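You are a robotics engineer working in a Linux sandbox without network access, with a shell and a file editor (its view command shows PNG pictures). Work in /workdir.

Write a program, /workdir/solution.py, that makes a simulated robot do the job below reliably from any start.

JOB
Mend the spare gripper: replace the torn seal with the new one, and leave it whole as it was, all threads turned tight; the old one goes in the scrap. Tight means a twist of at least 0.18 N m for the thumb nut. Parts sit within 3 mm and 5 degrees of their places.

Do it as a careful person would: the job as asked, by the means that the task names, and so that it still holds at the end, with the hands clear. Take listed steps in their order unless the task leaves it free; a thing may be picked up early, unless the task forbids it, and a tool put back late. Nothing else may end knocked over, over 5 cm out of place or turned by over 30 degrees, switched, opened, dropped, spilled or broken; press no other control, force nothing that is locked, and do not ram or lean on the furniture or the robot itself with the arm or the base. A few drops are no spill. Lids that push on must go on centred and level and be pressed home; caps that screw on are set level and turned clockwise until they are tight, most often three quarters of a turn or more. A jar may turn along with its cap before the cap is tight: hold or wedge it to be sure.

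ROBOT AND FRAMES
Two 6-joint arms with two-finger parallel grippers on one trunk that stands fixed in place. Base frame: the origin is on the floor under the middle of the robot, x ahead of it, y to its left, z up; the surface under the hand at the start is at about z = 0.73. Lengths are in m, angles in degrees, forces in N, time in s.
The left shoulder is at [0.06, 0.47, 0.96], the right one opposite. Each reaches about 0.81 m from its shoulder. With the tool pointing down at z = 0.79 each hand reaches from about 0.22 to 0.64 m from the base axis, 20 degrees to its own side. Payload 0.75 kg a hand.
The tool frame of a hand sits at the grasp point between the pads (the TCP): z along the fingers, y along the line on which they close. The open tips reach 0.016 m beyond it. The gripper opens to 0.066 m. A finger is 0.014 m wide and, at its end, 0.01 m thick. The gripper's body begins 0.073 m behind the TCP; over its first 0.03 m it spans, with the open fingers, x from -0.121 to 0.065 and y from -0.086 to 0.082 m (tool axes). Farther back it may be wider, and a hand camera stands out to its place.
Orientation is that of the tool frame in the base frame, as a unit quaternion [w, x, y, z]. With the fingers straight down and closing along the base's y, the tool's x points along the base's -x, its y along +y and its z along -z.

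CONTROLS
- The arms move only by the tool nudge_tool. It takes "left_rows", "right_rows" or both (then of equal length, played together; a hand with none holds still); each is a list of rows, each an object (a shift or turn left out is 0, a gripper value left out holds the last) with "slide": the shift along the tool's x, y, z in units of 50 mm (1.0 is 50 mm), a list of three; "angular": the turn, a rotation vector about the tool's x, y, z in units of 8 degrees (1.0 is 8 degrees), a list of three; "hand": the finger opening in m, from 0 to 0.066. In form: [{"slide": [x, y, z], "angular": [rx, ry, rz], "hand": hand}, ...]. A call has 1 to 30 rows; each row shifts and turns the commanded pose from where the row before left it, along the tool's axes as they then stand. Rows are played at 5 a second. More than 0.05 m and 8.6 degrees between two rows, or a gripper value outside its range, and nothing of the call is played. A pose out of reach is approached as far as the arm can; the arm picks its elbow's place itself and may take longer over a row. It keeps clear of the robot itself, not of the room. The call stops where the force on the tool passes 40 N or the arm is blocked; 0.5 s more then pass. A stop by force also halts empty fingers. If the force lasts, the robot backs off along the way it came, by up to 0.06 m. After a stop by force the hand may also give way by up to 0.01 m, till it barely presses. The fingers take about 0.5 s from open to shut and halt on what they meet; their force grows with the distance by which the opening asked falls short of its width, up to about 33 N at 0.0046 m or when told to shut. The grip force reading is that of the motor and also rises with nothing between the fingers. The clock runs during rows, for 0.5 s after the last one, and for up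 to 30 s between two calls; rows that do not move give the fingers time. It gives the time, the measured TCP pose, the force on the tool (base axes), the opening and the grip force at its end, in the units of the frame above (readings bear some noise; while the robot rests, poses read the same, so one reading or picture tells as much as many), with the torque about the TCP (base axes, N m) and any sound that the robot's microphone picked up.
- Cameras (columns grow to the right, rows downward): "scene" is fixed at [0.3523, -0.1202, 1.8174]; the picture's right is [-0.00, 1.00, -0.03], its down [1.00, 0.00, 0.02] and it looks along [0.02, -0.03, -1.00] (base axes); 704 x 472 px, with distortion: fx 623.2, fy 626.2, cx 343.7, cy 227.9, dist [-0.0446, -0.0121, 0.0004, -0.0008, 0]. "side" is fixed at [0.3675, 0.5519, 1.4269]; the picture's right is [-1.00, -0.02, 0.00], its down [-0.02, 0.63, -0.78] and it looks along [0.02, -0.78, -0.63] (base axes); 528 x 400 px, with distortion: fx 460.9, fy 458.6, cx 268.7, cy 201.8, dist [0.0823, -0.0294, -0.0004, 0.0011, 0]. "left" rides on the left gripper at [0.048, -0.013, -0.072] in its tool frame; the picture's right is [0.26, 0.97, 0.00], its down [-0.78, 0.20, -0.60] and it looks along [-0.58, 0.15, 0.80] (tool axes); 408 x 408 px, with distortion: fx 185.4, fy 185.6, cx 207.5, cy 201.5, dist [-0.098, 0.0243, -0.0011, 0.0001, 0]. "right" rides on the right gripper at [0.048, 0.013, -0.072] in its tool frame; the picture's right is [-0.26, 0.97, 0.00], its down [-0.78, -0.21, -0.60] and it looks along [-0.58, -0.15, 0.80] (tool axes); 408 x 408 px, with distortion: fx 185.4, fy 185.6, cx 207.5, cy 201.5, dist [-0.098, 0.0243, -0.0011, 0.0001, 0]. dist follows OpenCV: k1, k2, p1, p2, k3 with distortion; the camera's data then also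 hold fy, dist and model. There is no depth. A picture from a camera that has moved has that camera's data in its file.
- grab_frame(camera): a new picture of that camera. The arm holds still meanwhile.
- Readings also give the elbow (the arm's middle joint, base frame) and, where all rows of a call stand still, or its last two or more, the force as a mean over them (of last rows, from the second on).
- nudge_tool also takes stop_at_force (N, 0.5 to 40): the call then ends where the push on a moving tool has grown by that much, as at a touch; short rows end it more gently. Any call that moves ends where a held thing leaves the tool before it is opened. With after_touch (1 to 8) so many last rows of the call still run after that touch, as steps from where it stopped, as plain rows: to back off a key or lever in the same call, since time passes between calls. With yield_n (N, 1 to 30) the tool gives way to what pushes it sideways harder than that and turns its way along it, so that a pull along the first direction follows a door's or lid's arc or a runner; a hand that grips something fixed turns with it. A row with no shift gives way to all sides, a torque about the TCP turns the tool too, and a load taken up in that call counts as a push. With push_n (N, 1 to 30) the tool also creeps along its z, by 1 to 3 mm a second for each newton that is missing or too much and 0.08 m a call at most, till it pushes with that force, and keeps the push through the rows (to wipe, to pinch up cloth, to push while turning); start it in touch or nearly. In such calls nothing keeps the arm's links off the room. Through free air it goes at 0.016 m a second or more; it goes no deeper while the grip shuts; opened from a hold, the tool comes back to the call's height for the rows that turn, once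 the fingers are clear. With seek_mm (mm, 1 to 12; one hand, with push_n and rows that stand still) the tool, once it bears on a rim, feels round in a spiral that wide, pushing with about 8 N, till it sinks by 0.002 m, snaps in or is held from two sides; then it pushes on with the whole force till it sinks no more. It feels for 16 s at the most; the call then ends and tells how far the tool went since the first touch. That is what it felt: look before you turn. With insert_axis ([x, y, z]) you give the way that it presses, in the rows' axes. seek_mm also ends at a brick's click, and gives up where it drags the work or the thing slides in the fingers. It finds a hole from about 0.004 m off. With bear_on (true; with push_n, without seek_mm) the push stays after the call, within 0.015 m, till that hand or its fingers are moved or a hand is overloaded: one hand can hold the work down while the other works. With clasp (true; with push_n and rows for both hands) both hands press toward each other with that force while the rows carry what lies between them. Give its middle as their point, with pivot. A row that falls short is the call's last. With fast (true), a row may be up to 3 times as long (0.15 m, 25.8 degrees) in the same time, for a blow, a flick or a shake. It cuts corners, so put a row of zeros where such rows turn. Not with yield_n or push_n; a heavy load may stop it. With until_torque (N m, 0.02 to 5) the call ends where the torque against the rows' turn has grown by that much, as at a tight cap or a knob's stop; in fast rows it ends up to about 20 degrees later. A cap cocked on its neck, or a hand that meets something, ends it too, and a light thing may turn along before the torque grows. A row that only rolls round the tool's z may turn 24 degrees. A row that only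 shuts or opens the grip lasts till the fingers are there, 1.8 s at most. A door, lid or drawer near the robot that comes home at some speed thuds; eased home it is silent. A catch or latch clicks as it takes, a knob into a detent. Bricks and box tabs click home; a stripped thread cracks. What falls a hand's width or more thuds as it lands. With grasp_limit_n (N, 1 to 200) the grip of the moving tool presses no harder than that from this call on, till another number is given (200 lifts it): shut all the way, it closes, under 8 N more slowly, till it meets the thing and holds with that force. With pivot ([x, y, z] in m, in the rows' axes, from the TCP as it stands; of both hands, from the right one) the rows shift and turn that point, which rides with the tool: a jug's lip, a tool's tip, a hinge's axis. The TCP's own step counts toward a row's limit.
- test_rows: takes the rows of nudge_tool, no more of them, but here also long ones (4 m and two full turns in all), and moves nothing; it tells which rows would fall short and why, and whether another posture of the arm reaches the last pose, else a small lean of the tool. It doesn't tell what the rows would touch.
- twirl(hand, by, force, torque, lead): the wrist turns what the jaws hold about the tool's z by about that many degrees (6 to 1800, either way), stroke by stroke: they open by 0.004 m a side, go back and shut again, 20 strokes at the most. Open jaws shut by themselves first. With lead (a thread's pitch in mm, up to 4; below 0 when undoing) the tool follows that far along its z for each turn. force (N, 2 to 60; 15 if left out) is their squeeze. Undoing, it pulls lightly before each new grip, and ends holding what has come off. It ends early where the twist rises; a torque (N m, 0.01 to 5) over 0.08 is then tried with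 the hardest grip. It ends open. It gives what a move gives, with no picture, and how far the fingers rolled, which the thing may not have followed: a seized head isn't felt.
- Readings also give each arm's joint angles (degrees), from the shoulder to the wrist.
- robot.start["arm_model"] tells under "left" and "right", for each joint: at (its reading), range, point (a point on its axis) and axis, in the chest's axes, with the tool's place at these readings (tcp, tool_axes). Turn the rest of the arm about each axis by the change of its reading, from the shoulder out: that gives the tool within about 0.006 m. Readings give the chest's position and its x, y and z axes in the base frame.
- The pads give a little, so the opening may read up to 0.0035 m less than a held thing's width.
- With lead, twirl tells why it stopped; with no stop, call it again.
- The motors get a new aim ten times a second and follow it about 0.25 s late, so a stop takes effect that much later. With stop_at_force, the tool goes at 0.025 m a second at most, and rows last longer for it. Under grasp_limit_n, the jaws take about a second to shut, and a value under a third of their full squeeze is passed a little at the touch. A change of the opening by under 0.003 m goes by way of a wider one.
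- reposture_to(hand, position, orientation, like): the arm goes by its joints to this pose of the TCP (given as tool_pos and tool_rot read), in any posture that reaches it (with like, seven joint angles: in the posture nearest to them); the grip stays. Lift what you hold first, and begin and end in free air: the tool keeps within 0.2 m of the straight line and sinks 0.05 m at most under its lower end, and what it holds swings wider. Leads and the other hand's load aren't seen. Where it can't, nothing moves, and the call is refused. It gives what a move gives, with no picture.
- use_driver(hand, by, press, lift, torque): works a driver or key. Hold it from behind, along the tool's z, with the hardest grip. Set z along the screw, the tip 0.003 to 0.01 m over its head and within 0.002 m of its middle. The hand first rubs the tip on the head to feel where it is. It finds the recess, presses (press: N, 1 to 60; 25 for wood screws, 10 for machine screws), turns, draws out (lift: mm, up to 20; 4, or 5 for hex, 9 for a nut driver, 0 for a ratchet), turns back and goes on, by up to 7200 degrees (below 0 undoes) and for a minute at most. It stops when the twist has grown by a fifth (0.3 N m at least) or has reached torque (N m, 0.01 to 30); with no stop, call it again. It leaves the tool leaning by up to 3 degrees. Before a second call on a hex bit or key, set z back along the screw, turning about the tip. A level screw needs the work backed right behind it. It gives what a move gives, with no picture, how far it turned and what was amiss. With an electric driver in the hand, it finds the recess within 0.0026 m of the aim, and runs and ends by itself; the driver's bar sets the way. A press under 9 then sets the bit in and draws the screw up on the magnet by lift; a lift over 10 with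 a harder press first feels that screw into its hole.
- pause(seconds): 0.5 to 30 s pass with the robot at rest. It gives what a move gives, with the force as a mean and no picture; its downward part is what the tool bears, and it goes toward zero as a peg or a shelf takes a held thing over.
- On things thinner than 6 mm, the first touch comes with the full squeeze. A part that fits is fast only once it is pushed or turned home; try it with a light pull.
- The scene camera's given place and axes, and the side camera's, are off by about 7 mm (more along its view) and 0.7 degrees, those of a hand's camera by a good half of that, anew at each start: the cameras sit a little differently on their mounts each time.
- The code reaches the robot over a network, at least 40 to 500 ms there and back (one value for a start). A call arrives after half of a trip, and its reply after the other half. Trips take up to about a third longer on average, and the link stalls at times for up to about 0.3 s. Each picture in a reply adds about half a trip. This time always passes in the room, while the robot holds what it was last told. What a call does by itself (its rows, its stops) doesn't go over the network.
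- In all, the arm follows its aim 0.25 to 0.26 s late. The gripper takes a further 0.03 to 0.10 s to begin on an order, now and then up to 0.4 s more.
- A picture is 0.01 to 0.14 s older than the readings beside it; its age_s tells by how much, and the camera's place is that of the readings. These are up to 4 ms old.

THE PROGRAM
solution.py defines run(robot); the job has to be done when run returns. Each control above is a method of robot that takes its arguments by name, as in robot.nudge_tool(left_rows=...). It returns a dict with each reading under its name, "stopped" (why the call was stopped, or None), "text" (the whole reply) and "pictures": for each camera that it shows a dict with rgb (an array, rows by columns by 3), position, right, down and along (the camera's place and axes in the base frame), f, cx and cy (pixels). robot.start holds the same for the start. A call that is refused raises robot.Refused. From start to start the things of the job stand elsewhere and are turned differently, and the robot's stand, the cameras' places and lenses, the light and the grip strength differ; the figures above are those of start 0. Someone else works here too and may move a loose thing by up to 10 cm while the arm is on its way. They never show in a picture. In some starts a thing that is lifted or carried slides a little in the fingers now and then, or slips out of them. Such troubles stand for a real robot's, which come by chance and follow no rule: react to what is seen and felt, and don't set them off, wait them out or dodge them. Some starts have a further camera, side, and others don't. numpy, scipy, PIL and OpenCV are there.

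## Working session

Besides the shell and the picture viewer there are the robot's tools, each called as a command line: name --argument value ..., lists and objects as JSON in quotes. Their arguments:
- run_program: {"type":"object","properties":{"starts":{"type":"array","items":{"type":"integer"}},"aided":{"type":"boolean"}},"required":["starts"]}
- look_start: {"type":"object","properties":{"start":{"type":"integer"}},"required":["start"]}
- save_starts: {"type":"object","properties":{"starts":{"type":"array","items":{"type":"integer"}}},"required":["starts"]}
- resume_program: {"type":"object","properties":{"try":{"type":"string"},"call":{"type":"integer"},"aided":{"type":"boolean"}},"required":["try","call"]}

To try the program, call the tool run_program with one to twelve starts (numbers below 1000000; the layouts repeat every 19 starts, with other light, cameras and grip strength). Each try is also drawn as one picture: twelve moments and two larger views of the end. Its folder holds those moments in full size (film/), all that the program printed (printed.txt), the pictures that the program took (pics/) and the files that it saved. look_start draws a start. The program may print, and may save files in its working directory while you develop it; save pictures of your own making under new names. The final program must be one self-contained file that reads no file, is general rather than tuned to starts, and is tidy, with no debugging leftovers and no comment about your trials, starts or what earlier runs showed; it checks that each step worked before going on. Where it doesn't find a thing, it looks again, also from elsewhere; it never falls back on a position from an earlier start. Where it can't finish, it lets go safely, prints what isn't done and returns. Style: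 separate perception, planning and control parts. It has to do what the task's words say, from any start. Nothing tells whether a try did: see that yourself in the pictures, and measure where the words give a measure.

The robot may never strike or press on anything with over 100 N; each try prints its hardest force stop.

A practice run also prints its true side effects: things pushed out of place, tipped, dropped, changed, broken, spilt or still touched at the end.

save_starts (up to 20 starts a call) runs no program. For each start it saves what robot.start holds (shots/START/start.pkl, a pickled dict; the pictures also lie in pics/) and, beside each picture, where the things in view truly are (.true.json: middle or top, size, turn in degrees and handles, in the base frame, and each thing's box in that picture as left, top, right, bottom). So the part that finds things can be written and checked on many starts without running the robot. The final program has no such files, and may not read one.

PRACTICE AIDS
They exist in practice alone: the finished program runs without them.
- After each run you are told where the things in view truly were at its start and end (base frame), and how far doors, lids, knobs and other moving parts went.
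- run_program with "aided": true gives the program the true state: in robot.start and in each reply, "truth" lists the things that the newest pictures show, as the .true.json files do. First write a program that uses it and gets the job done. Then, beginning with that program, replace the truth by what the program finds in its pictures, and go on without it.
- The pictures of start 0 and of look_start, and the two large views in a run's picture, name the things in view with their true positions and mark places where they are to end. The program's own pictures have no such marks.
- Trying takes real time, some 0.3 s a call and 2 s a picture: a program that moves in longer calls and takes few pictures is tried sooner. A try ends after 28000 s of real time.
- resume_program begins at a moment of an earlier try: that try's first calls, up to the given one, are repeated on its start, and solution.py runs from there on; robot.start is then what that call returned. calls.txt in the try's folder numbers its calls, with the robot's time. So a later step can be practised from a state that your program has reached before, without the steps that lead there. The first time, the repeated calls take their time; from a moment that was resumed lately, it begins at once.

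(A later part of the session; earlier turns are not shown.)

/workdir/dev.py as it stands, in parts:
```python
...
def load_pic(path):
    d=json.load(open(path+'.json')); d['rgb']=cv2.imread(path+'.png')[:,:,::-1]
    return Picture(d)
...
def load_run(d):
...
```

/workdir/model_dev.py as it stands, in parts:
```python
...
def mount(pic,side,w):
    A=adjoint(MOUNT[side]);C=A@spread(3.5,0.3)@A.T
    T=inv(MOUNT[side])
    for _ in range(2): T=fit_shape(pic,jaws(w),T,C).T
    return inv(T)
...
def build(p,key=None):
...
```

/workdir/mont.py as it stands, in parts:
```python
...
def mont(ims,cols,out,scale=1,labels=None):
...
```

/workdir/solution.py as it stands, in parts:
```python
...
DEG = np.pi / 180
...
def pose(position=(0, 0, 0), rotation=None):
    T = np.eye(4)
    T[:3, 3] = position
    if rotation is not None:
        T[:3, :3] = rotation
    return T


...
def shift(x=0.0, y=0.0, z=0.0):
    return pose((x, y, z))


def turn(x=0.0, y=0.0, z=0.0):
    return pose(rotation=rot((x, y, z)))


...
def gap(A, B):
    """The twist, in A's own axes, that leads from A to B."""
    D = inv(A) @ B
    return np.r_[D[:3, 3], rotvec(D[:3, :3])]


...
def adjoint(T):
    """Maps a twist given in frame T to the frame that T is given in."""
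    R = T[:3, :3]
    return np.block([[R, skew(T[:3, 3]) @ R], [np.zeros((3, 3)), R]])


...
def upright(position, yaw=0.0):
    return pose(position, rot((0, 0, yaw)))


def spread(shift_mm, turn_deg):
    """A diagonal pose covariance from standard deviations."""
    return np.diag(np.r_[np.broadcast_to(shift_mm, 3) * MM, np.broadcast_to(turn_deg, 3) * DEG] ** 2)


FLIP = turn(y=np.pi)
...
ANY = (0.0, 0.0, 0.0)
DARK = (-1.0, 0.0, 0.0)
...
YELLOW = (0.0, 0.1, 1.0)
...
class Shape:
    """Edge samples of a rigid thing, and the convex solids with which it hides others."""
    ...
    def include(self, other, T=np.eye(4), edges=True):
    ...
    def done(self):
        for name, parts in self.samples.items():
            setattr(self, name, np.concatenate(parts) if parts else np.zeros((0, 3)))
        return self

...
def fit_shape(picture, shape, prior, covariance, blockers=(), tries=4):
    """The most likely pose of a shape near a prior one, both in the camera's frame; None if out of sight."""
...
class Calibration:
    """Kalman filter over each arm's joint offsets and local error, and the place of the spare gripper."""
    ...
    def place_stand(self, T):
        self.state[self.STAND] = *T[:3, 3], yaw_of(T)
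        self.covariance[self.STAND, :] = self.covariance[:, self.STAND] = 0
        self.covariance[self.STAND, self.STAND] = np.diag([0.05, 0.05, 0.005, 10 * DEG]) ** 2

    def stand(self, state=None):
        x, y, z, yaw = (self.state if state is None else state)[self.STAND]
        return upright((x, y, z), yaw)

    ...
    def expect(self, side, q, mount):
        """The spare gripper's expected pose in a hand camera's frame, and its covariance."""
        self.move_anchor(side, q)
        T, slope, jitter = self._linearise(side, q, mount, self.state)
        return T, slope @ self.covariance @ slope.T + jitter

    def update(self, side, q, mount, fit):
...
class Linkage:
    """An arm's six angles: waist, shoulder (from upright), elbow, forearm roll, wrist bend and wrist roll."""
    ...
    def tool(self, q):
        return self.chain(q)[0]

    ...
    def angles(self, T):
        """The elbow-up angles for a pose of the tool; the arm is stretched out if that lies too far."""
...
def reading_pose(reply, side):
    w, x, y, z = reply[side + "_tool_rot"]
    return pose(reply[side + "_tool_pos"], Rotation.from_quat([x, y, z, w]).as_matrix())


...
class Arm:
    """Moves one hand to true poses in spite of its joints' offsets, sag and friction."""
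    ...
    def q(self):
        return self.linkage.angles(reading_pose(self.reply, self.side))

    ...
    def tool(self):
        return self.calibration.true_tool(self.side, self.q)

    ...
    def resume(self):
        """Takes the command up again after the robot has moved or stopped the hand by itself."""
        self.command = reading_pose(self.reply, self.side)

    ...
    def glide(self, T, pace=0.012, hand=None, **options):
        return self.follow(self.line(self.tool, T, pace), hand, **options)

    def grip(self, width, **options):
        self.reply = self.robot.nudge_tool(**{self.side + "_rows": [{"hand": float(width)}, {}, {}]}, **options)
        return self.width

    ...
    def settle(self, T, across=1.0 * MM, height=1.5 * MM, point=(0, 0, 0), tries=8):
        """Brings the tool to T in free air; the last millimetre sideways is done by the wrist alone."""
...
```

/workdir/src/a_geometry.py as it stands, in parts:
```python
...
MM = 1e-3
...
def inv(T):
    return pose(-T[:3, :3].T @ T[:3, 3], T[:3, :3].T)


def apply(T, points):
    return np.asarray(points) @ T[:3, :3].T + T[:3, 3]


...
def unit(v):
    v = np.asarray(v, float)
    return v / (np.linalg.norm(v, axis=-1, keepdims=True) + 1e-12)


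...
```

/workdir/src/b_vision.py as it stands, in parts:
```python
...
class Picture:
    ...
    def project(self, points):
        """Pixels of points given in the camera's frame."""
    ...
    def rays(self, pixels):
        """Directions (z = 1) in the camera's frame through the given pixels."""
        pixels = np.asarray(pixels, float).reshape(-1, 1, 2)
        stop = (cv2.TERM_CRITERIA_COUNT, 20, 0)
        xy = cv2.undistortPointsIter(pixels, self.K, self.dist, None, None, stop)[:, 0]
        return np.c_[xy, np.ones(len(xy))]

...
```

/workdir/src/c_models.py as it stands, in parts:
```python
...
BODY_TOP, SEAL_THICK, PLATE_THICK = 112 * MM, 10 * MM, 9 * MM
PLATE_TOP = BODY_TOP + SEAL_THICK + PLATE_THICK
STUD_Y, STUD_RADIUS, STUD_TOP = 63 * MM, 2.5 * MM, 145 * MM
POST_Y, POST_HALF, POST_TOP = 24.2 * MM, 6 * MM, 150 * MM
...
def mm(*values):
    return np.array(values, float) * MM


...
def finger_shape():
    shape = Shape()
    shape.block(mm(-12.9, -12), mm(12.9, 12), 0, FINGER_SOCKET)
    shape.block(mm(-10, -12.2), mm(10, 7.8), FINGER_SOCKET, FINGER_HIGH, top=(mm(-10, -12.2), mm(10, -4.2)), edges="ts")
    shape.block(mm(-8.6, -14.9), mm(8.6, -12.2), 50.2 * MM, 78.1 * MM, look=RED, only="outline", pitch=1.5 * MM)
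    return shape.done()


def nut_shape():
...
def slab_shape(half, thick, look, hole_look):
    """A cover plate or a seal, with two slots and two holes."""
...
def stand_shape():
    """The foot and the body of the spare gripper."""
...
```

```bash
cd /workdir && cat exp1.py devlog.py dev.py build.sh mont.py; cat runs/005*/calls.txt | tail -70; ls runs/005*/pics | head -100
```

```text
np.set_printoptions(precision=2,suppress=True,linewidth=170)
def fmt(t): return '[%s | %s]'%(' '.join('%6.1f'%(x/MM) for x in t[:3]),' '.join('%5.1f'%(x/DEG) for x in t[3:]))
SEATS={'plate':shift(z=BODY_TOP+SEAL_THICK),'torn':shift(z=BODY_TOP),'nut+':shift(0,STUD_Y,PLATE_TOP),'nut-':shift(0,-STUD_Y,PLATE_TOP),
  'finger+':shift(0,POST_Y,PLATE_TOP+MM),'finger-':upright((0,-POST_Y,PLATE_TOP+MM),np.pi)}
SH={'plate':slab_shape(mm(28,78),PLATE_THICK,ANY,DARK),'torn':slab_shape(mm(27,77),SEAL_THICK,YELLOW,DARK),'nut':nut_shape(),'finger':finger_shape()}
def run(robot):
    robot=Logged(robot)
    try: main(robot)
    finally: robot.save()
def main(robot):
    st=robot.start
    chest=pose(st['chest position'],Rotation.from_matrix(np.array(st['chest axes']).T).as_matrix())
    LK={s:Linkage(st['arm_model'][s],chest) for s in ('left','right')}
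    cal=Calibration(LK,{s:LK[s].angles(reading_pose(st,s)) for s in LK})
    c=[t['centre'] for t in st['truth'] if t['name']=='cover plate'][0]
    cal.place_stand(upright((c[0],c[1],.73)));cal.covariance[24,24]=cal.covariance[25,25]=.002**2;cal.covariance[27,27]=(1*DEG)**2;cal.covariance[26,26]=.001**2
    L,R=[Arm(robot,s,LK[s],cal) for s in LK]
    on=dict(SEATS)
    def look(arm,rounds=1):
        v=arm.look();S=Shape().include(stand_shape())
        for n,T in on.items(): S.include(SH[n.strip('+-')],T)
        S.done();bl=[(v.jaws,inv(arm.mount),1*MM)]
        if arm.held: bl.append((SH[arm.held[0]],inv(arm.mount)@arm.held[1],2*MM))
        T0,C=cal.expect(arm.side,v.q,arm.mount);T=T0
        for _ in range(rounds): F=fit_shape(v.picture,S,T,C,bl);T=F.T
        A=adjoint(inv(arm.mount@T0));print('look',fmt(np.linalg.solve(A,gap(T0,T))),'match %.2f n %.0f'%(F.match,F.count))
        robot.note('fit',T=T,mount=arm.mount,on=dict(on),width=arm.width,held=arm.held)
        if F.match>.5: cal.update(arm.side,v.q,arm.mount,F)
        return v
    def truth(*names):
        for t in robot.log[-2][2].get('truth',[]) or R.reply.get('truth',[]):
            if any(n in t['name'] for n in names): print('   true',t['name'],t.get('centre'),t.get('yaw'),t.get('tilt'),t.get('foot_top_z'))
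    def at(x,y,z,yaw): return cal.stand()@upright((x,y,z),yaw*DEG)@FLIP
    def say(tag): print(tag,fmt(gap(cal.stand(),R.tool@inv(FLIP))),'F',R.force,'M',R.reply['right_moment'],'w',R.width,R.reply['right_finger_force'],R.reply['stopped'],{k:v for k,v in R.reply.items() if not k.startswith(('left','right','chest','text','truth','pictures','stopped'))})
    L.glide(upright((0.3,0.3,1.05))@FLIP,.03)
    R.glide(at(-.02,0,.30,0),.03)
    v=R.look();T=inv(R.given_mount);A=adjoint(R.given_mount)
    for _ in range(2): T=fit_shape(v.picture,v.jaws,T,A@spread(3.5,.3)@A.T).T
    R.mount=inv(T)
    look(R,3)
    R.glide(at(0,-.03,.27,90),.03);look(R)
    print(cal.state[12:18]/DEG)
    spots={'finger+':(-.10,-.20),'finger-':(-.10,-.29),'nut+':(-.02,-.19),'nut-':(-.03,-.28)}
    for name,yaw in (('finger+',90),('finger-',-90)):
        y=SEATS[name][1,3]-np.sign(yaw)*.003
        R.glide(at(0,y,.25,R_yaw:=0),.03) if yaw<0 else 0
        R.glide(at(0,y,.25,yaw),.03,hand=.044);R.settle(at(0,y,.235,yaw));look(R)
        G=at(0,y,.180,yaw);R.glide(G,.008);print(R.settle(G));look(R);print(R.settle(G));say('at finger')
        R.grip(0);say('shut');look(R)
        R.held=('finger',inv(R.tool)@cal.stand()@SEATS[name]);del on[name]
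        z0=R.tool[2,3]
        for k in range(1,16):
            R.play([R.angles_for(shift(z=.006*k)@G)]);say('pull %d'%k)
            if R.tool[2,3]>z0+.03: break
        look(R);truth('finger')
        R.glide(at(0,y,.27,yaw),.01);look(R)
        x,y=spots[name]
        R.glide(at(x,y,.27,0),.03);R.glide(at(x,y,.06,0),.02);R.settle(at(x,y,.055,0));R.look();R.glide(at(x,y,.045,0),.003);say('down')
        R.grip(.044);R.held=None;R.glide(at(x,y,.12,0),.01);R.look();robot.note('x');truth('finger');R.glide(at(x,y,.27,0),.03)
    R.glide(at(0,-STUD_Y,.22,90),.03,hand=.044);look(R)
    G=at(0,-STUD_Y,.151,90);R.glide(G,.008);R.settle(G);look(R);R.settle(G);say('at nut')
    R.grip(0);say('shut');look(R)
    R.reply=robot.twirl(hand='right',by=-720,force=30,lead=-1);R.resume();print(R.reply['text']);say('twirled');look(R);truth('nut')


import pickle as _pickle
class Logged:
    def __init__(s, robot):
        s._r = robot; s.start = robot.start; s.Refused = robot.Refused; s.log = [("start", {}, s._strip(robot.start))]
    @staticmethod
    def _strip(r):
        r = dict(r)
        r["pictures"] = {c: {k: v for k, v in p.items() if k != "rgb"} for c, p in r.get("pictures", {}).items()}
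        return r
    def __getattr__(s, name):
        def call(**kw):
            r = getattr(s._r, name)(**kw)
            s.log.append((name, kw, s._strip(r)))
            return r
        return call
    def note(s, kind, **kw):
        s.log.append((kind, kw, {}))
    def save(s):
        _pickle.dump(s.log, open("log.pkl", "wb"))
import glob,pickle,json,sys,os
for _f in sorted(glob.glob('/workdir/src/[a-y]_*.py')):
    exec(compile(open(_f).read(),_f,'exec'))
from mont import mont
np.set_printoptions(precision=2,suppress=True,linewidth=170)
def load_pic(path):
    d=json.load(open(path+'.json')); d['rgb']=cv2.imread(path+'.png')[:,:,::-1]
    return Picture(d)
def overlay(pic,items,scale=4,box=None,pad=15,size=None,gamma=1.0):
    outs=[Outline(pic,s,T,b) for s,T,b in items]
    px=np.concatenate([o.pixel for o in outs])
    if box is None:
        if len(px)==0: box=(0,0,pic.width,pic.height)
        else:
            lo=np.maximum(px.min(0)-pad,0).astype(int);hi=np.minimum(px.max(0)+pad,[pic.width,pic.height]).astype(int)
            box=(lo[0],lo[1],hi[0],hi[1])
    if size: scale=size/max(box[2]-box[0],box[3]-box[1])
    im=cv2.resize(pic.rgb[box[1]:box[3],box[0]:box[2],::-1],None,fx=scale,fy=scale,interpolation=cv2.INTER_CUBIC)
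    im=(255*(im/255.)**gamma).astype(np.uint8)
    cols=[(0,255,0),(255,0,255),(255,255,0),(0,128,255)]
    for k,o in enumerate(outs):
        for p in o.pixel:
            q=((p-box[:2]+.5)*scale-.5)*16
            cv2.circle(im,(int(q[0]),int(q[1])),16,cols[k%4],-1,cv2.LINE_AA,4)
    return im
def fmt(t): return '[%s | %s]'%(' '.join('%6.1f'%(x/MM) for x in t[:3]),' '.join('%5.1f'%(x/DEG) for x in t[3:]))
def qpose(p,q): return pose(p,Rotation.from_quat([q[1],q[2],q[3],q[0]]).as_matrix())
def bundle(build,par,free,groups,rounds=4,sig=0.7,prior_sd=2.0,verbose=True):
    """build(par,key)->Shape; groups: dict(T,prior,cov,views=[(pic,key,blockers)])"""
    p0=dict(par)
    for it in range(rounds):
        n=len(free);H=np.eye(n)/prior_sd**2;g=np.array([(p0[k]-par[k])/prior_sd**2 for k in free]);back=[];ss=0;sw=0
        cache={}
        for G in groups:
            A=np.zeros((6+n,6+n));b=np.zeros(6+n)
            for pic,key,bl in G['views']:
                if key not in cache:
                    s=build(par,key);ds=[]
                    for k in free:
                        e=1e-4
                        s2=build({**par,k:par[k]+e},key)
                        if len(s2.point)!=len(s.point): e=-e;s2=build({**par,k:par[k]+e},key)
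                        ds.append((s2.point-s.point)/e)
                    cache[key]=(s,np.array(ds))
                s,ds=cache[key]
                o=Outline(pic,s,G['T'],bl)
                if len(o.index)<5: continue
                ev=EdgeEvidence(pic,o,4)
                w,aim=ev.equations(np.zeros(len(o.index)),sig)
                J=np.c_[o.jacobian,np.einsum('knj,nj->nk',ds[:,o.index],o.jacobian[:,:3])]
                ss+=w@aim**2;sw+=w.sum()
                w=w/0.5**2
                A+=J.T@(J*w[:,None]);b+=J.T@(w*aim)
            P=np.linalg.inv(G['cov']);A[:6,:6]+=P;b[:6]+=P@gap(G['T'],G['prior'])
            Ai=np.linalg.inv(A[:6,:6])
            H+=A[6:,6:]-A[6:,:6]@Ai@A[:6,6:];g+=b[6:]-A[6:,:6]@Ai@b[:6]
            back.append((Ai,A[:6,6:],b[:6]))
        d=np.linalg.solve(H,g);sd=np.sqrt(np.diag(np.linalg.inv(H)))
        for k,x in zip(free,d): par[k]+=x
        for G,(Ai,B,b) in zip(groups,back): G['T']=G['T']@step(Ai@(b-B@d))
    if verbose: print('rms %.3f n %.0f'%(np.sqrt(ss/sw),sw),' '.join('%s=%.2f(%.2f)'%(k,par[k],s) for k,s in zip(free,sd)))
    return par
def load_run(d):
    log=pickle.load(open(d+'/log.pkl','rb'))
    files=sorted(f[:-4] for f in glob.glob(d+'/pics/*.png') if not os.path.basename(f).startswith('000_'))
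    k=0
    for name,kw,r in log:
        for c in (r.get('pictures') or {}):
            if name=='start': r['pictures'][c]['file']=d+'/pics/000_'+c
            else:
                assert files[k].endswith(c),(files[k],c); r['pictures'][c]['file']=files[k];k+=1
    return log
#!/bin/bash
# usage: build.sh main.py  (dev)   |  build.sh final
cd /workdir
if [ "$1" = final ]; then cat src/[a-z]_*.py > solution.py; else cat src/[a-z]_*.py devlog.py "$@" > solution.py; fi
python3 -m py_compile solution.py
import sys,cv2,numpy as np
def mont(ims,cols,out,scale=1,labels=None):
    ims=[cv2.resize(i,None,fx=scale,fy=scale,interpolation=cv2.INTER_CUBIC if scale>1 else cv2.INTER_AREA) if scale!=1 else i.copy() for i in ims]
    h=max(i.shape[0] for i in ims);w=max(i.shape[1] for i in ims)
    rows=(len(ims)+cols-1)//cols
    M=np.zeros((rows*h,cols*w,3),np.uint8)
    for k,i in enumerate(ims):
        if labels: cv2.putText(i,labels[k],(3,14),cv2.FONT_HERSHEY_SIMPLEX,0.5,(0,255,255),1)
        M[k//cols*h:k//cols*h+i.shape[0],k%cols*w:k%cols*w+i.shape[1]]=i
    cv2.imwrite(out,M)
if __name__=='__main__':
    cols=int(sys.argv[1]);scale=float(sys.argv[2]);fs=sys.argv[3:]
    mont([cv2.imread(f) for f in fs],cols,'/workdir/tmp/m.png',scale,[f.split('/')[-1][:-4] for f in fs])
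11 18.0 s nudge_tool
12 18.1 s grab_frame
13 19.8 s nudge_tool
14 19.9 s grab_frame
15 21.0 s nudge_tool
16 21.8 s nudge_tool
17 22.6 s nudge_tool
18 23.5 s nudge_tool
19 24.3 s nudge_tool
20 25.1 s nudge_tool
21 26.0 s nudge_tool
22 26.1 s grab_frame
23 28.8 s nudge_tool
24 28.9 s grab_frame
25 32.8 s nudge_tool
26 36.0 s nudge_tool
27 37.3 s nudge_tool
28 38.5 s nudge_tool
29 39.8 s nudge_tool
30 39.9 s grab_frame
31 41.8 s nudge_tool
32 43.2 s nudge_tool
33 46.0 s nudge_tool
34 46.1 s grab_frame
35 48.2 s nudge_tool
36 50.6 s nudge_tool
37 54.3 s nudge_tool
38 55.5 s nudge_tool
39 56.7 s nudge_tool
40 58.0 s nudge_tool
41 59.2 s nudge_tool
42 59.3 s grab_frame
43 62.0 s nudge_tool
44 63.2 s nudge_tool
45 64.5 s nudge_tool
46 64.6 s grab_frame
47 66.4 s nudge_tool
48 66.5 s grab_frame
49 67.6 s nudge_tool
50 68.4 s nudge_tool
51 69.2 s nudge_tool
52 70.0 s nudge_tool
53 70.9 s nudge_tool
54 71.7 s nudge_tool
55 72.5 s nudge_tool
56 72.7 s grab_frame
57 75.1 s nudge_tool
58 75.2 s grab_frame
59 79.1 s nudge_tool
60 82.4 s nudge_tool
61 83.6 s nudge_tool
62 84.8 s nudge_tool
63 85.0 s grab_frame
64 86.9 s nudge_tool
65 88.3 s nudge_tool
66 90.9 s nudge_tool
67 91.0 s grab_frame
68 93.2 s nudge_tool
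69 96.8 s nudge_tool
70 96.9 s grab_frame
71 100.0 s nudge_tool
72 101.3 s nudge_tool
73 102.5 s nudge_tool
74 103.7 s nudge_tool
75 105.0 s nudge_tool
76 105.1 s grab_frame
77 106.7 s nudge_tool
78 106.8 s grab_frame
79 145.3 s twirl
80 145.4 s grab_frame
000_left.json
000_left.png
000_right.json
000_right.png
000_scene.json
000_scene.png
000_side.json
000_side.png
004_right.json
004_right.png
005_right.json
005_right.png
008_right.json
008_right.png
011_right.json
011_right.png
015_right.json
015_right.png
017_right.json
017_right.png
026_right.json
026_right.png
029_right.json
029_right.png
036_right.json
036_right.png
041_right.json
041_right.png
051_right.json
051_right.png
056_right.json
056_right.png
058_right.json
058_right.png
067_right.json
067_right.png
070_right.json
070_right.png
077_right.json
077_right.png
082_right.json
082_right.png
086_right.json
086_right.png
093_right.json
093_right.png
095_right.json
095_right.png
098_right.json
098_right.png
```

```bash
cd /workdir && P=runs/005_start0/pics; python3 mont.py 3 1.4 $P/017_right.png $P/026_right.png $P/029_right.png $P/086_right.png $P/093_right.png $P/098_right.png
```

```text
(no output)
```

View /workdir/tmp/m.png

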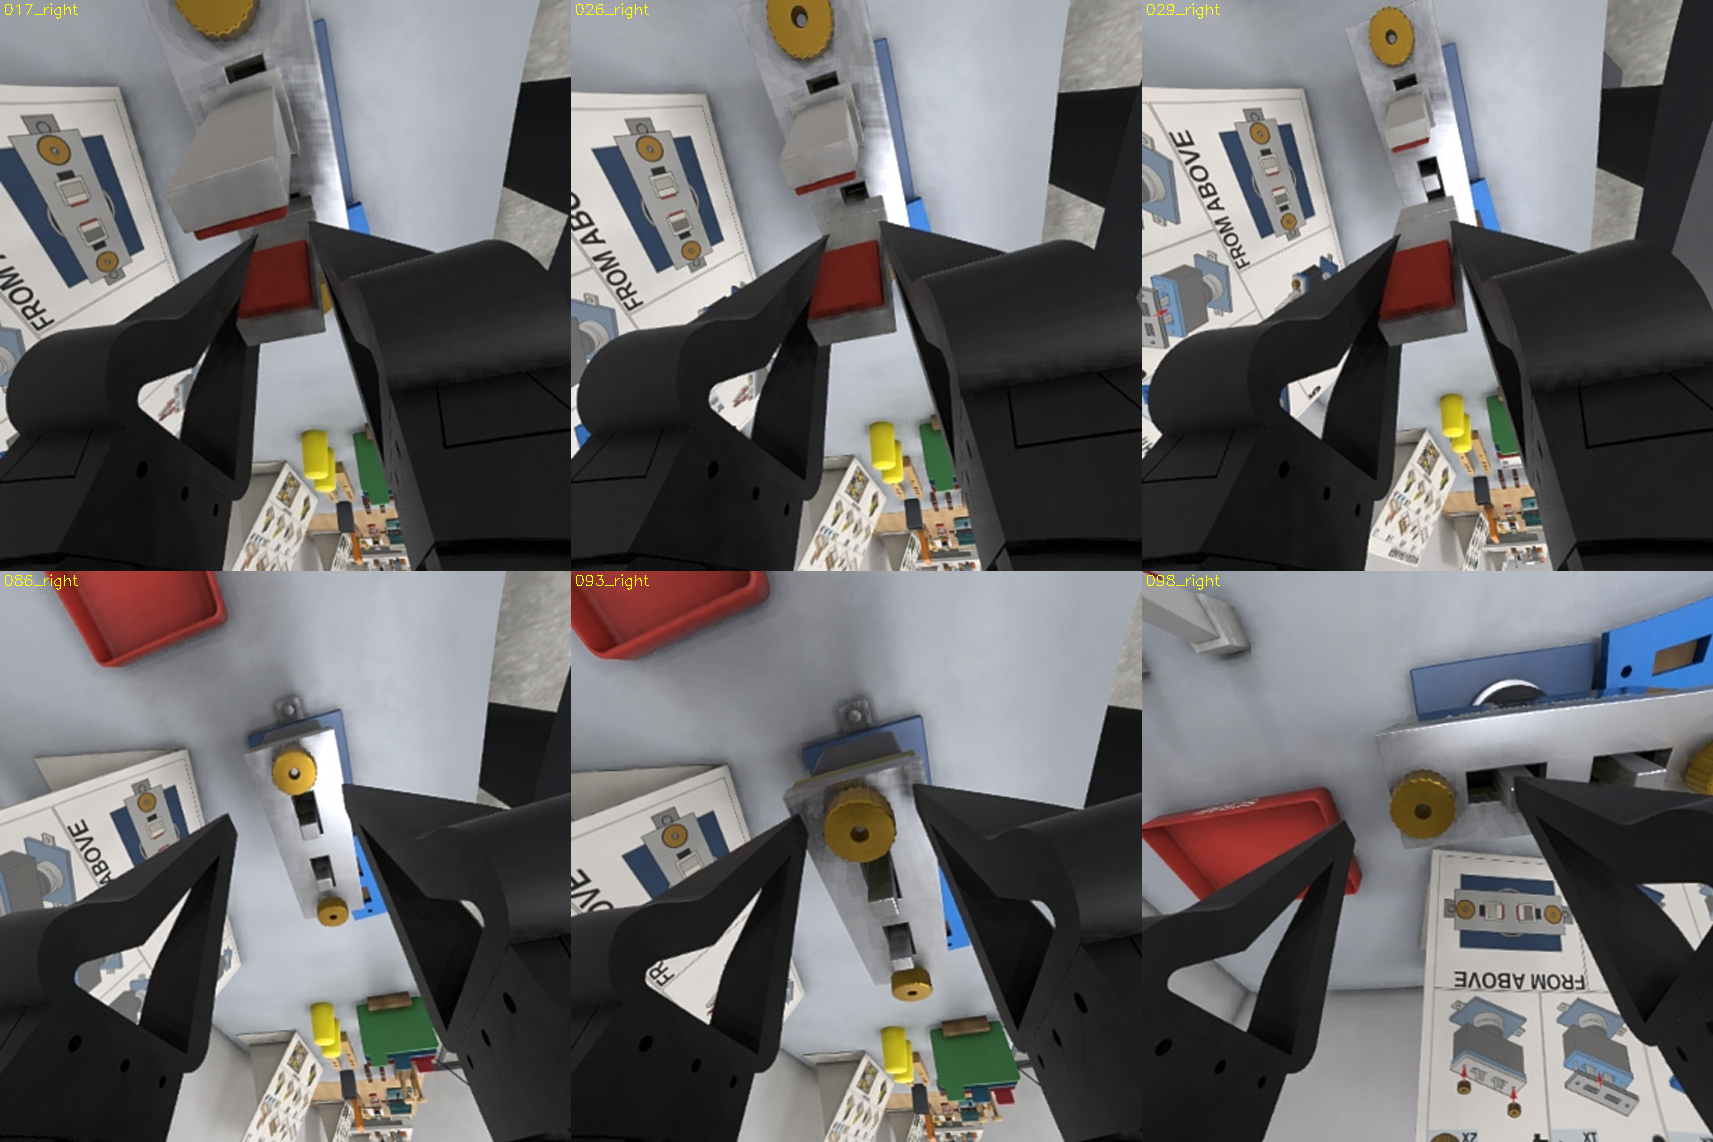

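View /workdir/runs/005_start0/film.png

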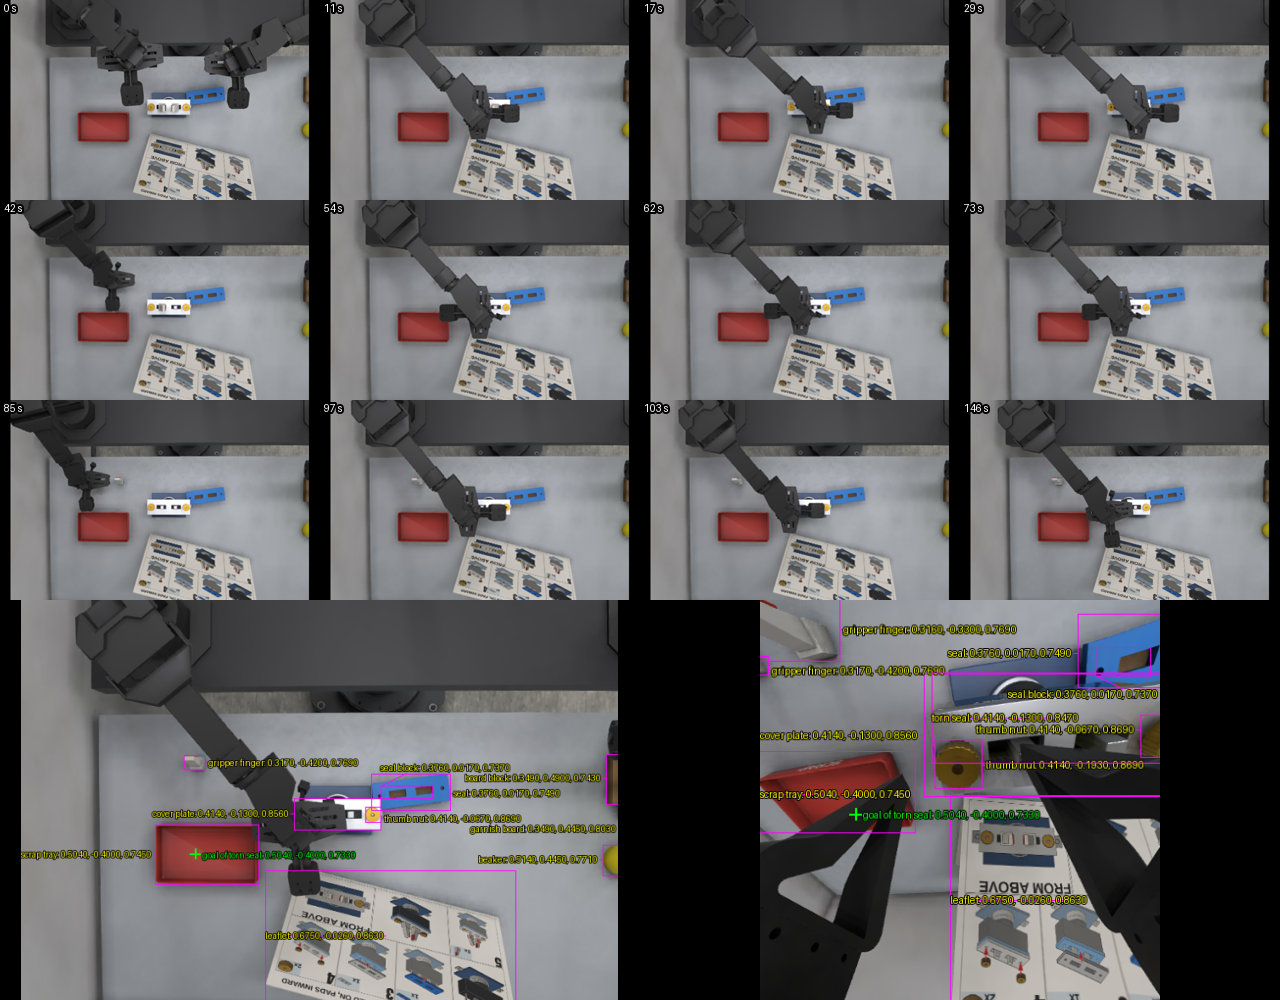

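```bash
cd /workdir && cat > t1.py <<'E'
import cv2,numpy as np
from mont import mont
P='runs/005_start0/pics/'
def crop(f,b,s): 
    im=cv2.imread(P+f+'_right.png')[b[1]:b[3],b[0]:b[2]]
    return cv2.resize(im,None,fx=s,fy=s,interpolation=cv2.INTER_CUBIC)
mont([crop('098',(158,80,408,230),3.4),crop('093',(130,130,280,330),3.4),crop('086',(150,80,280,280),3.8),crop('095',(130,130,280,330),3.4)],2,'tmp/m.png')
E
python3 t1.py
```

```text
(no output)
```

View /workdir/tmp/m.png

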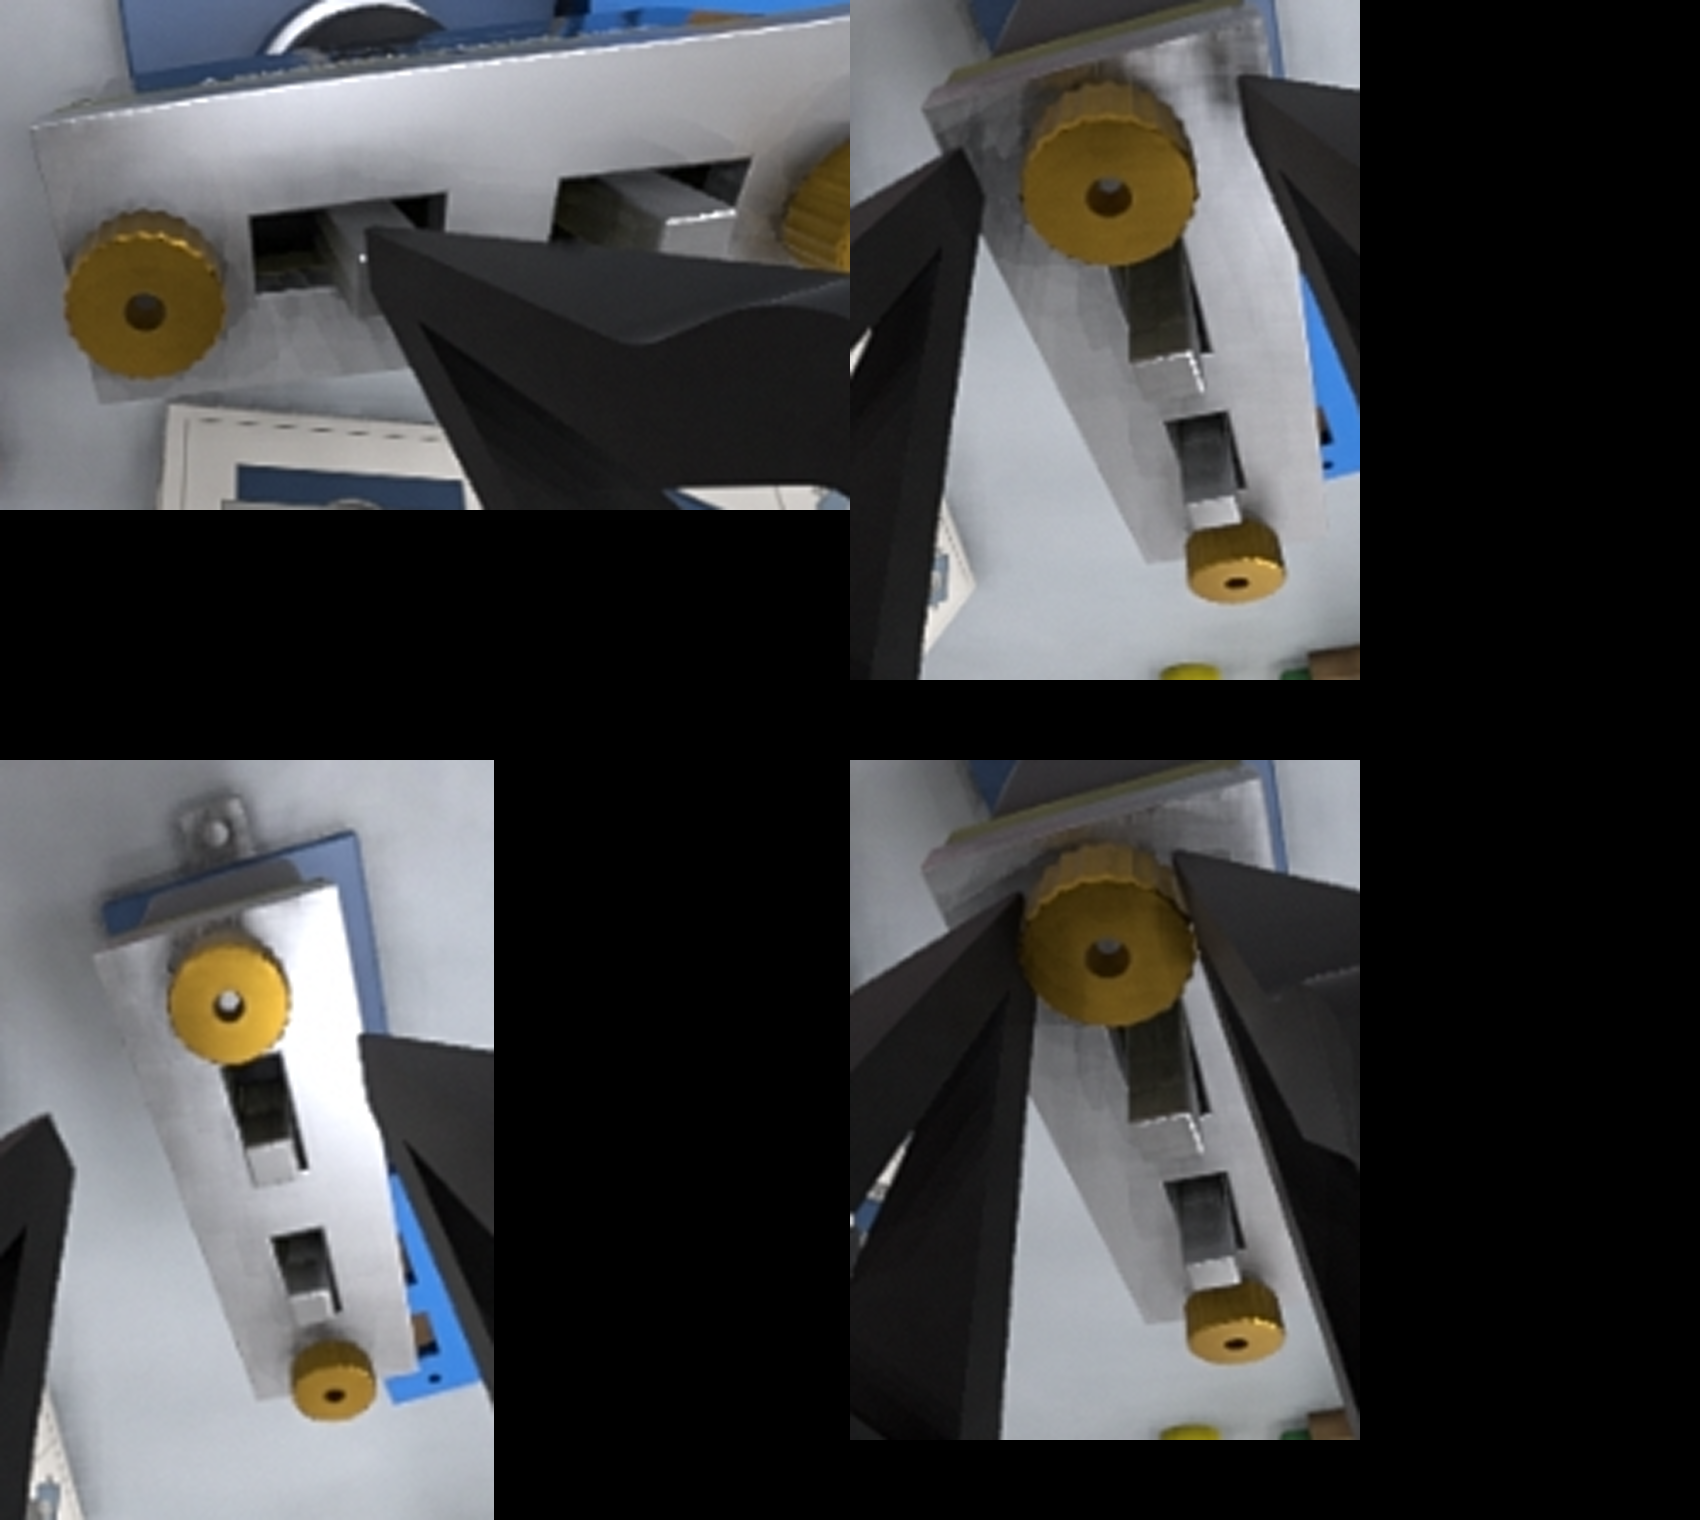

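```bash
cd /workdir && cat > t1.py <<'E'
from dev import *
log=load_run('runs/005_start0')
fits={}
last=None
for name,kw,r in log:
    if name=='grab_frame': last=r['pictures']['right']['file']
    if name=='fit': fits[last[-9:-6]]=(load_pic(last),kw)
def tri(obs):
    A=np.zeros((3,3));b=np.zeros(3)
    for k,px in obs:
        pic,kw=fits[k];C=inv(kw['T']);d=unit(C[:3,:3]@pic.rays([px])[0]);M=np.eye(3)-np.outer(d,d);A+=M;b+=M@C[:3,3]
    p=np.linalg.solve(A,b)
    print(p/MM,[np.round(fits[k][0].project(apply(fits[k][1]['T'],p[None]))[0]-px,1) for k,px in obs])
def c(b,s,o,p): return np.array(b)+(np.array(p)-o+.5)/s-.5
a98=lambda p:('098',c((158,80),3.4,(0,0),p));a93=lambda p:('093',c((130,130),3.4,(850,0),p));a86=lambda p:('086',c((150,80),3.8,(0,760),p))
print('post- corners');tri([a93((1130,362)),a86((247,1145))]);tri([a93((1194,352)),a86((290,1140)),a98((362,257))]);tri([a93((1203,392)),a86((297,1180))])
print('post+');tri([a93((1235,496)),a86((327,1293)),a98((668,221))]);tri([a93((1240,524)),a86((331,1320)),a98((735,211))]);tri([a93((1187,500)),a86((291,1297))])
print('stud');tri([a93((1108,184)),a86((229,1000))])
for k in ('086','093','098'): print(k,inv(fits[k][1]['T'])[:3,3]/MM)
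E
python3 t1.py
```

```text
post- corners
[  4.57 -31.89 150.21] [array([0.8, 0. ]), array([-0.5, -0. ])]
[ -5.52 -29.15 148.28] [array([-0.5,  0.5]), array([-0.1,  0.2]), array([-0.7, -0.9])]
[ -5.1  -17.6  147.39] [array([-0.4,  0. ]), array([ 0.2, -0. ])]
post+
[ -5.4   18.69 148.22] [array([-0.5,  0.7]), array([-0.1, -0.6]), array([ 0.7, -0.7])]
[ -5.09  29.22 148.45] [array([-0.3, -0.3]), array([ 0.4, -0.2]), array([0.7, 0.7])]
[  4.95  20.28 145.94] [array([ 0.3, -0. ]), array([-0.2,  0. ])]
stud
[ -0.17 -63.81 144.58] [array([0.2, 0. ]), array([-0.1, -0. ])]
086 [ -12.85 -110.08  292.68]
093 [ -14.19 -109.93  225.07]
098 [-44.8  -52.13 238.39]
```

```bash
cd /workdir && cat > devlog.py <<'E'


import pickle as _pickle, os as _os
np.set_printoptions(precision=2,suppress=True,linewidth=190)
def fmt(t): return '[%s | %s]'%(' '.join('%6.1f'%(x/MM) for x in t[:3]),' '.join('%5.1f'%(x/DEG) for x in t[3:]))
class Logged:
    def __init__(s, robot):
        s._r = robot; s.start = robot.start; s.Refused = robot.Refused; s.log = [("start", {}, s._strip(robot.start))]; s.calls=0; s.truth=robot.start.get('truth',[])
    @staticmethod
    def _strip(r):
        r = dict(r)
        r["pictures"] = {c: {k: v for k, v in p.items() if k != "rgb"} for c, p in (r.get("pictures") or {}).items()}
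        return r
    def __getattr__(s, name):
        def call(**kw):
            r = getattr(s._r, name)(**kw); s.calls+=1
            s.log.append((name, kw, s._strip(r)))
            if name=='grab_frame': s.truth=r.get('truth',[])
            return r
        return call
    def note(s, kind, **kw):
        s.log.append((kind, kw, {}))
    def save(s):
        _pickle.dump(s.log, open("log.pkl", "wb"))
    def checkpoint(s,name,obj):
        G=globals()
        class P(_pickle.Pickler):
            def persistent_id(p,o):
                if o is s: return ('robot',)
                if isinstance(o,type) and G.get(o.__name__) is o and o.__module__==Logged.__module__: return ('cls',o.__name__)
        with open('ck_%s.pkl'%name,'wb') as f: P(f).dump((s.calls,obj))
        print('CHECKPOINT',name,'call',s.calls)
    def restore(s,path):
        G=globals()
        class U(_pickle.Unpickler):
            def persistent_load(u,i): return s if i[0]=='robot' else G[i[1]]
        s.calls,obj=U(open(path,'rb')).load()
        return obj
E
sed -i 's/^STUD_Y, STUD_RADIUS, STUD_TOP = .*/STUD_Y, STUD_RADIUS, STUD_TOP = 63 * MM, 2.5 * MM, 143 * MM/; s/^POST_Y, POST_HALF, POST_TOP = .*/POST_Y, POST_HALF, POST_TOP = 24 * MM, 5.3 * MM, 148.3 * MM/' src/c_models.py
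cat > expbase.py <<'E'
SEATS={'plate':shift(z=BODY_TOP+SEAL_THICK),'torn':shift(z=BODY_TOP),'nut+':shift(0,STUD_Y,PLATE_TOP),'nut-':shift(0,-STUD_Y,PLATE_TOP),
  'finger+':shift(0,POST_Y,PLATE_TOP+MM),'finger-':upright((0,-POST_Y,PLATE_TOP+MM),np.pi)}
SH={'plate':slab_shape(mm(28,78),PLATE_THICK,ANY,DARK),'torn':slab_shape(mm(27,77),SEAL_THICK,YELLOW,DARK),'nut':nut_shape(),'finger':finger_shape()}
class X:
    def __init__(s,robot):
        s.robot=robot;st=robot.start
        chest=pose(st['chest position'],Rotation.from_matrix(np.array(st['chest axes']).T).as_matrix())
        LK={k:Linkage(st['arm_model'][k],chest) for k in ('left','right')}
        s.cal=cal=Calibration(LK,{k:LK[k].angles(reading_pose(st,k)) for k in LK})
        c=[t['centre'] for t in st['truth'] if t['name']=='cover plate'][0]
        cal.place_stand(upright((c[0],c[1],.73)));cal.covariance[24,24]=cal.covariance[25,25]=.002**2;cal.covariance[27,27]=(1*DEG)**2;cal.covariance[26,26]=.001**2
        s.L,s.R=[Arm(robot,k,LK[k],cal) for k in LK]
        s.on=dict(SEATS)
    def look(s,arm=None,rounds=1):
        arm=arm or s.R;cal=s.cal
        v=arm.look();S=Shape().include(stand_shape())
        for n,T in s.on.items(): S.include(SH[n.strip('+-')],T)
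        S.done();bl=[(v.jaws,inv(arm.mount),1*MM)]
        if arm.held: bl.append((SH[arm.held[0]],inv(arm.mount)@arm.held[1],2*MM))
        T0,C=cal.expect(arm.side,v.q,arm.mount);T=T0
        for _ in range(rounds):
            F=fit_shape(v.picture,S,T,C,bl)
            if F is None: print('look: nothing');return v
            T=F.T
        A=adjoint(inv(arm.mount@T0));print('look',s.robot.calls,fmt(np.linalg.solve(A,gap(T0,T))),'match %.2f n %.0f'%(F.match,F.count))
        s.robot.note('fit',T=T,mount=arm.mount,on=dict(s.on),width=arm.width,held=arm.held,stand=cal.stand())
        if F.match>.5: cal.update(arm.side,v.q,arm.mount,F)
        return v
    def peek(s,arm=None):
        arm=arm or s.R;v=arm.look();s.robot.note('fit',T=inv(v.camera)@s.cal.stand(),mount=arm.mount,on=dict(s.on),width=arm.width,held=arm.held,stand=s.cal.stand(),rough=True);return v
    def truth(s,*names):
        for t in s.robot.truth:
            if any(n in t['name'] for n in names): print('   true',t['name'],t.get('centre'),t.get('yaw'),t.get('tilt'),t.get('foot_top_z'))
    def at(s,x,y,z,yaw): return s.cal.stand()@upright((x,y,z),yaw*DEG)@FLIP
    def say(s,tag,R=None):
        R=R or s.R;k=R.side
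        print(tag,fmt(gap(s.cal.stand(),R.tool@inv(FLIP))),'q5 %.1f'%(R.q[5]/DEG),'F',R.force,'M',R.reply[k+'_moment'],'w',R.width,R.reply[k+'_finger_force'],R.reply['stopped'] or '',{k:v for k,v in R.reply.items() if not k.startswith(('left','right','chest','text','truth','pictures','stopped'))})
    def roll(s,angle,rate=20*DEG,rise=0.0,R=None,**o):
        R=R or s.R;n=int(np.ceil(abs(angle)/rate));rows=[{'angular':[0,0,angle/n/(8*DEG)]} for _ in range(n)]
        R.reply=s.robot.nudge_tool(**{R.side+'_rows':rows},**o)
        if R.reply['stopped']: R.resume()
        else: R.command=R.command@turn(z=angle)
    def setup(s):
        L,R,at=s.L,s.R,s.at
        L.glide(upright((0.3,0.3,1.05))@FLIP,.03)
        R.glide(at(-.02,0,.30,0),.03)
        v=R.look();T=inv(R.given_mount);A=adjoint(R.given_mount)
        for _ in range(2): T=fit_shape(v.picture,v.jaws,T,A@spread(3.5,.3)@A.T).T
        R.mount=inv(T)
        s.look(R,3)
        R.glide(at(0,-.03,.27,90),.03);s.look()
    def fingers(s):
        R,at=s.R,s.at
        spots={'finger+':(-.10,-.20),'finger-':(-.10,-.29)}
        for name,yaw in (('finger+',90),('finger-',-90)):
            y=SEATS[name][1,3]-np.sign(yaw)*.003
            R.glide(at(0,y,.25,0),.03) if yaw<0 else 0
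            R.glide(at(0,y,.25,yaw),.03,hand=.044);s.look()
            G=at(0,y,.180,yaw);R.glide(G,.008);R.settle(G);s.say('at finger')
            R.grip(0);s.say('shut')
            R.held=('finger',inv(R.tool)@s.cal.stand()@SEATS[name]);del s.on[name]
            R.glide(at(0,y,.27,yaw),.006);s.say('up');s.look()
            x,y=spots[name]
            R.glide(at(x,y,.27,0),.03);R.glide(at(x,y,.06,0),.02);R.glide(at(x,y,.047,0),.003);s.say('down')
            R.grip(.044);R.held=None;R.glide(at(x,y,.12,0),.01);s.peek();s.truth('finger');R.glide(at(x,y,.27,0),.03)
def run(robot):
    robot=Logged(robot)
    try: main(robot)
    finally: robot.save()
E
cat > exp2.py <<'E'
def main(robot):
    s=X(robot);s.setup();s.fingers();R,at=s.R,s.at
    print(R.linkage.limits/DEG)
    R.glide(at(0,-STUD_Y,.22,0),.03,hand=.036);s.look()
    R.glide(at(0,-STUD_Y,.20,-90),.03);s.look();s.say('above')
    G=at(0,-STUD_Y,.151,-90);R.glide(G,.008);R.settle(G);s.look();R.settle(G);s.say('at nut')
    robot.checkpoint('nut',s)
    for k in range(5):
        R.grip(0);s.say('shut')
        for j in range(3):
            s.roll(-90*DEG);s.say('rolled');s.peek();s.truth('nut')
        R.grip(.035);s.say('open');s.peek();s.truth('nut')
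        s.roll(270*DEG);s.say('back')
        robot.checkpoint('s%d'%k,s)
E
./build.sh expbase.py 2>/dev/null; cat > build.sh <<'E'
#!/bin/bash
# usage: build.sh main.py [...]  (dev)   |  build.sh final
cd /workdir
if [ "$1" = final ]; then cat src/[a-z]_*.py > solution.py; else cat src/[a-z]_*.py devlog.py "$@" > solution.py; fi
python3 -m py_compile solution.py
E
./build.sh expbase.py exp2.py
```

```text
(no output)
```

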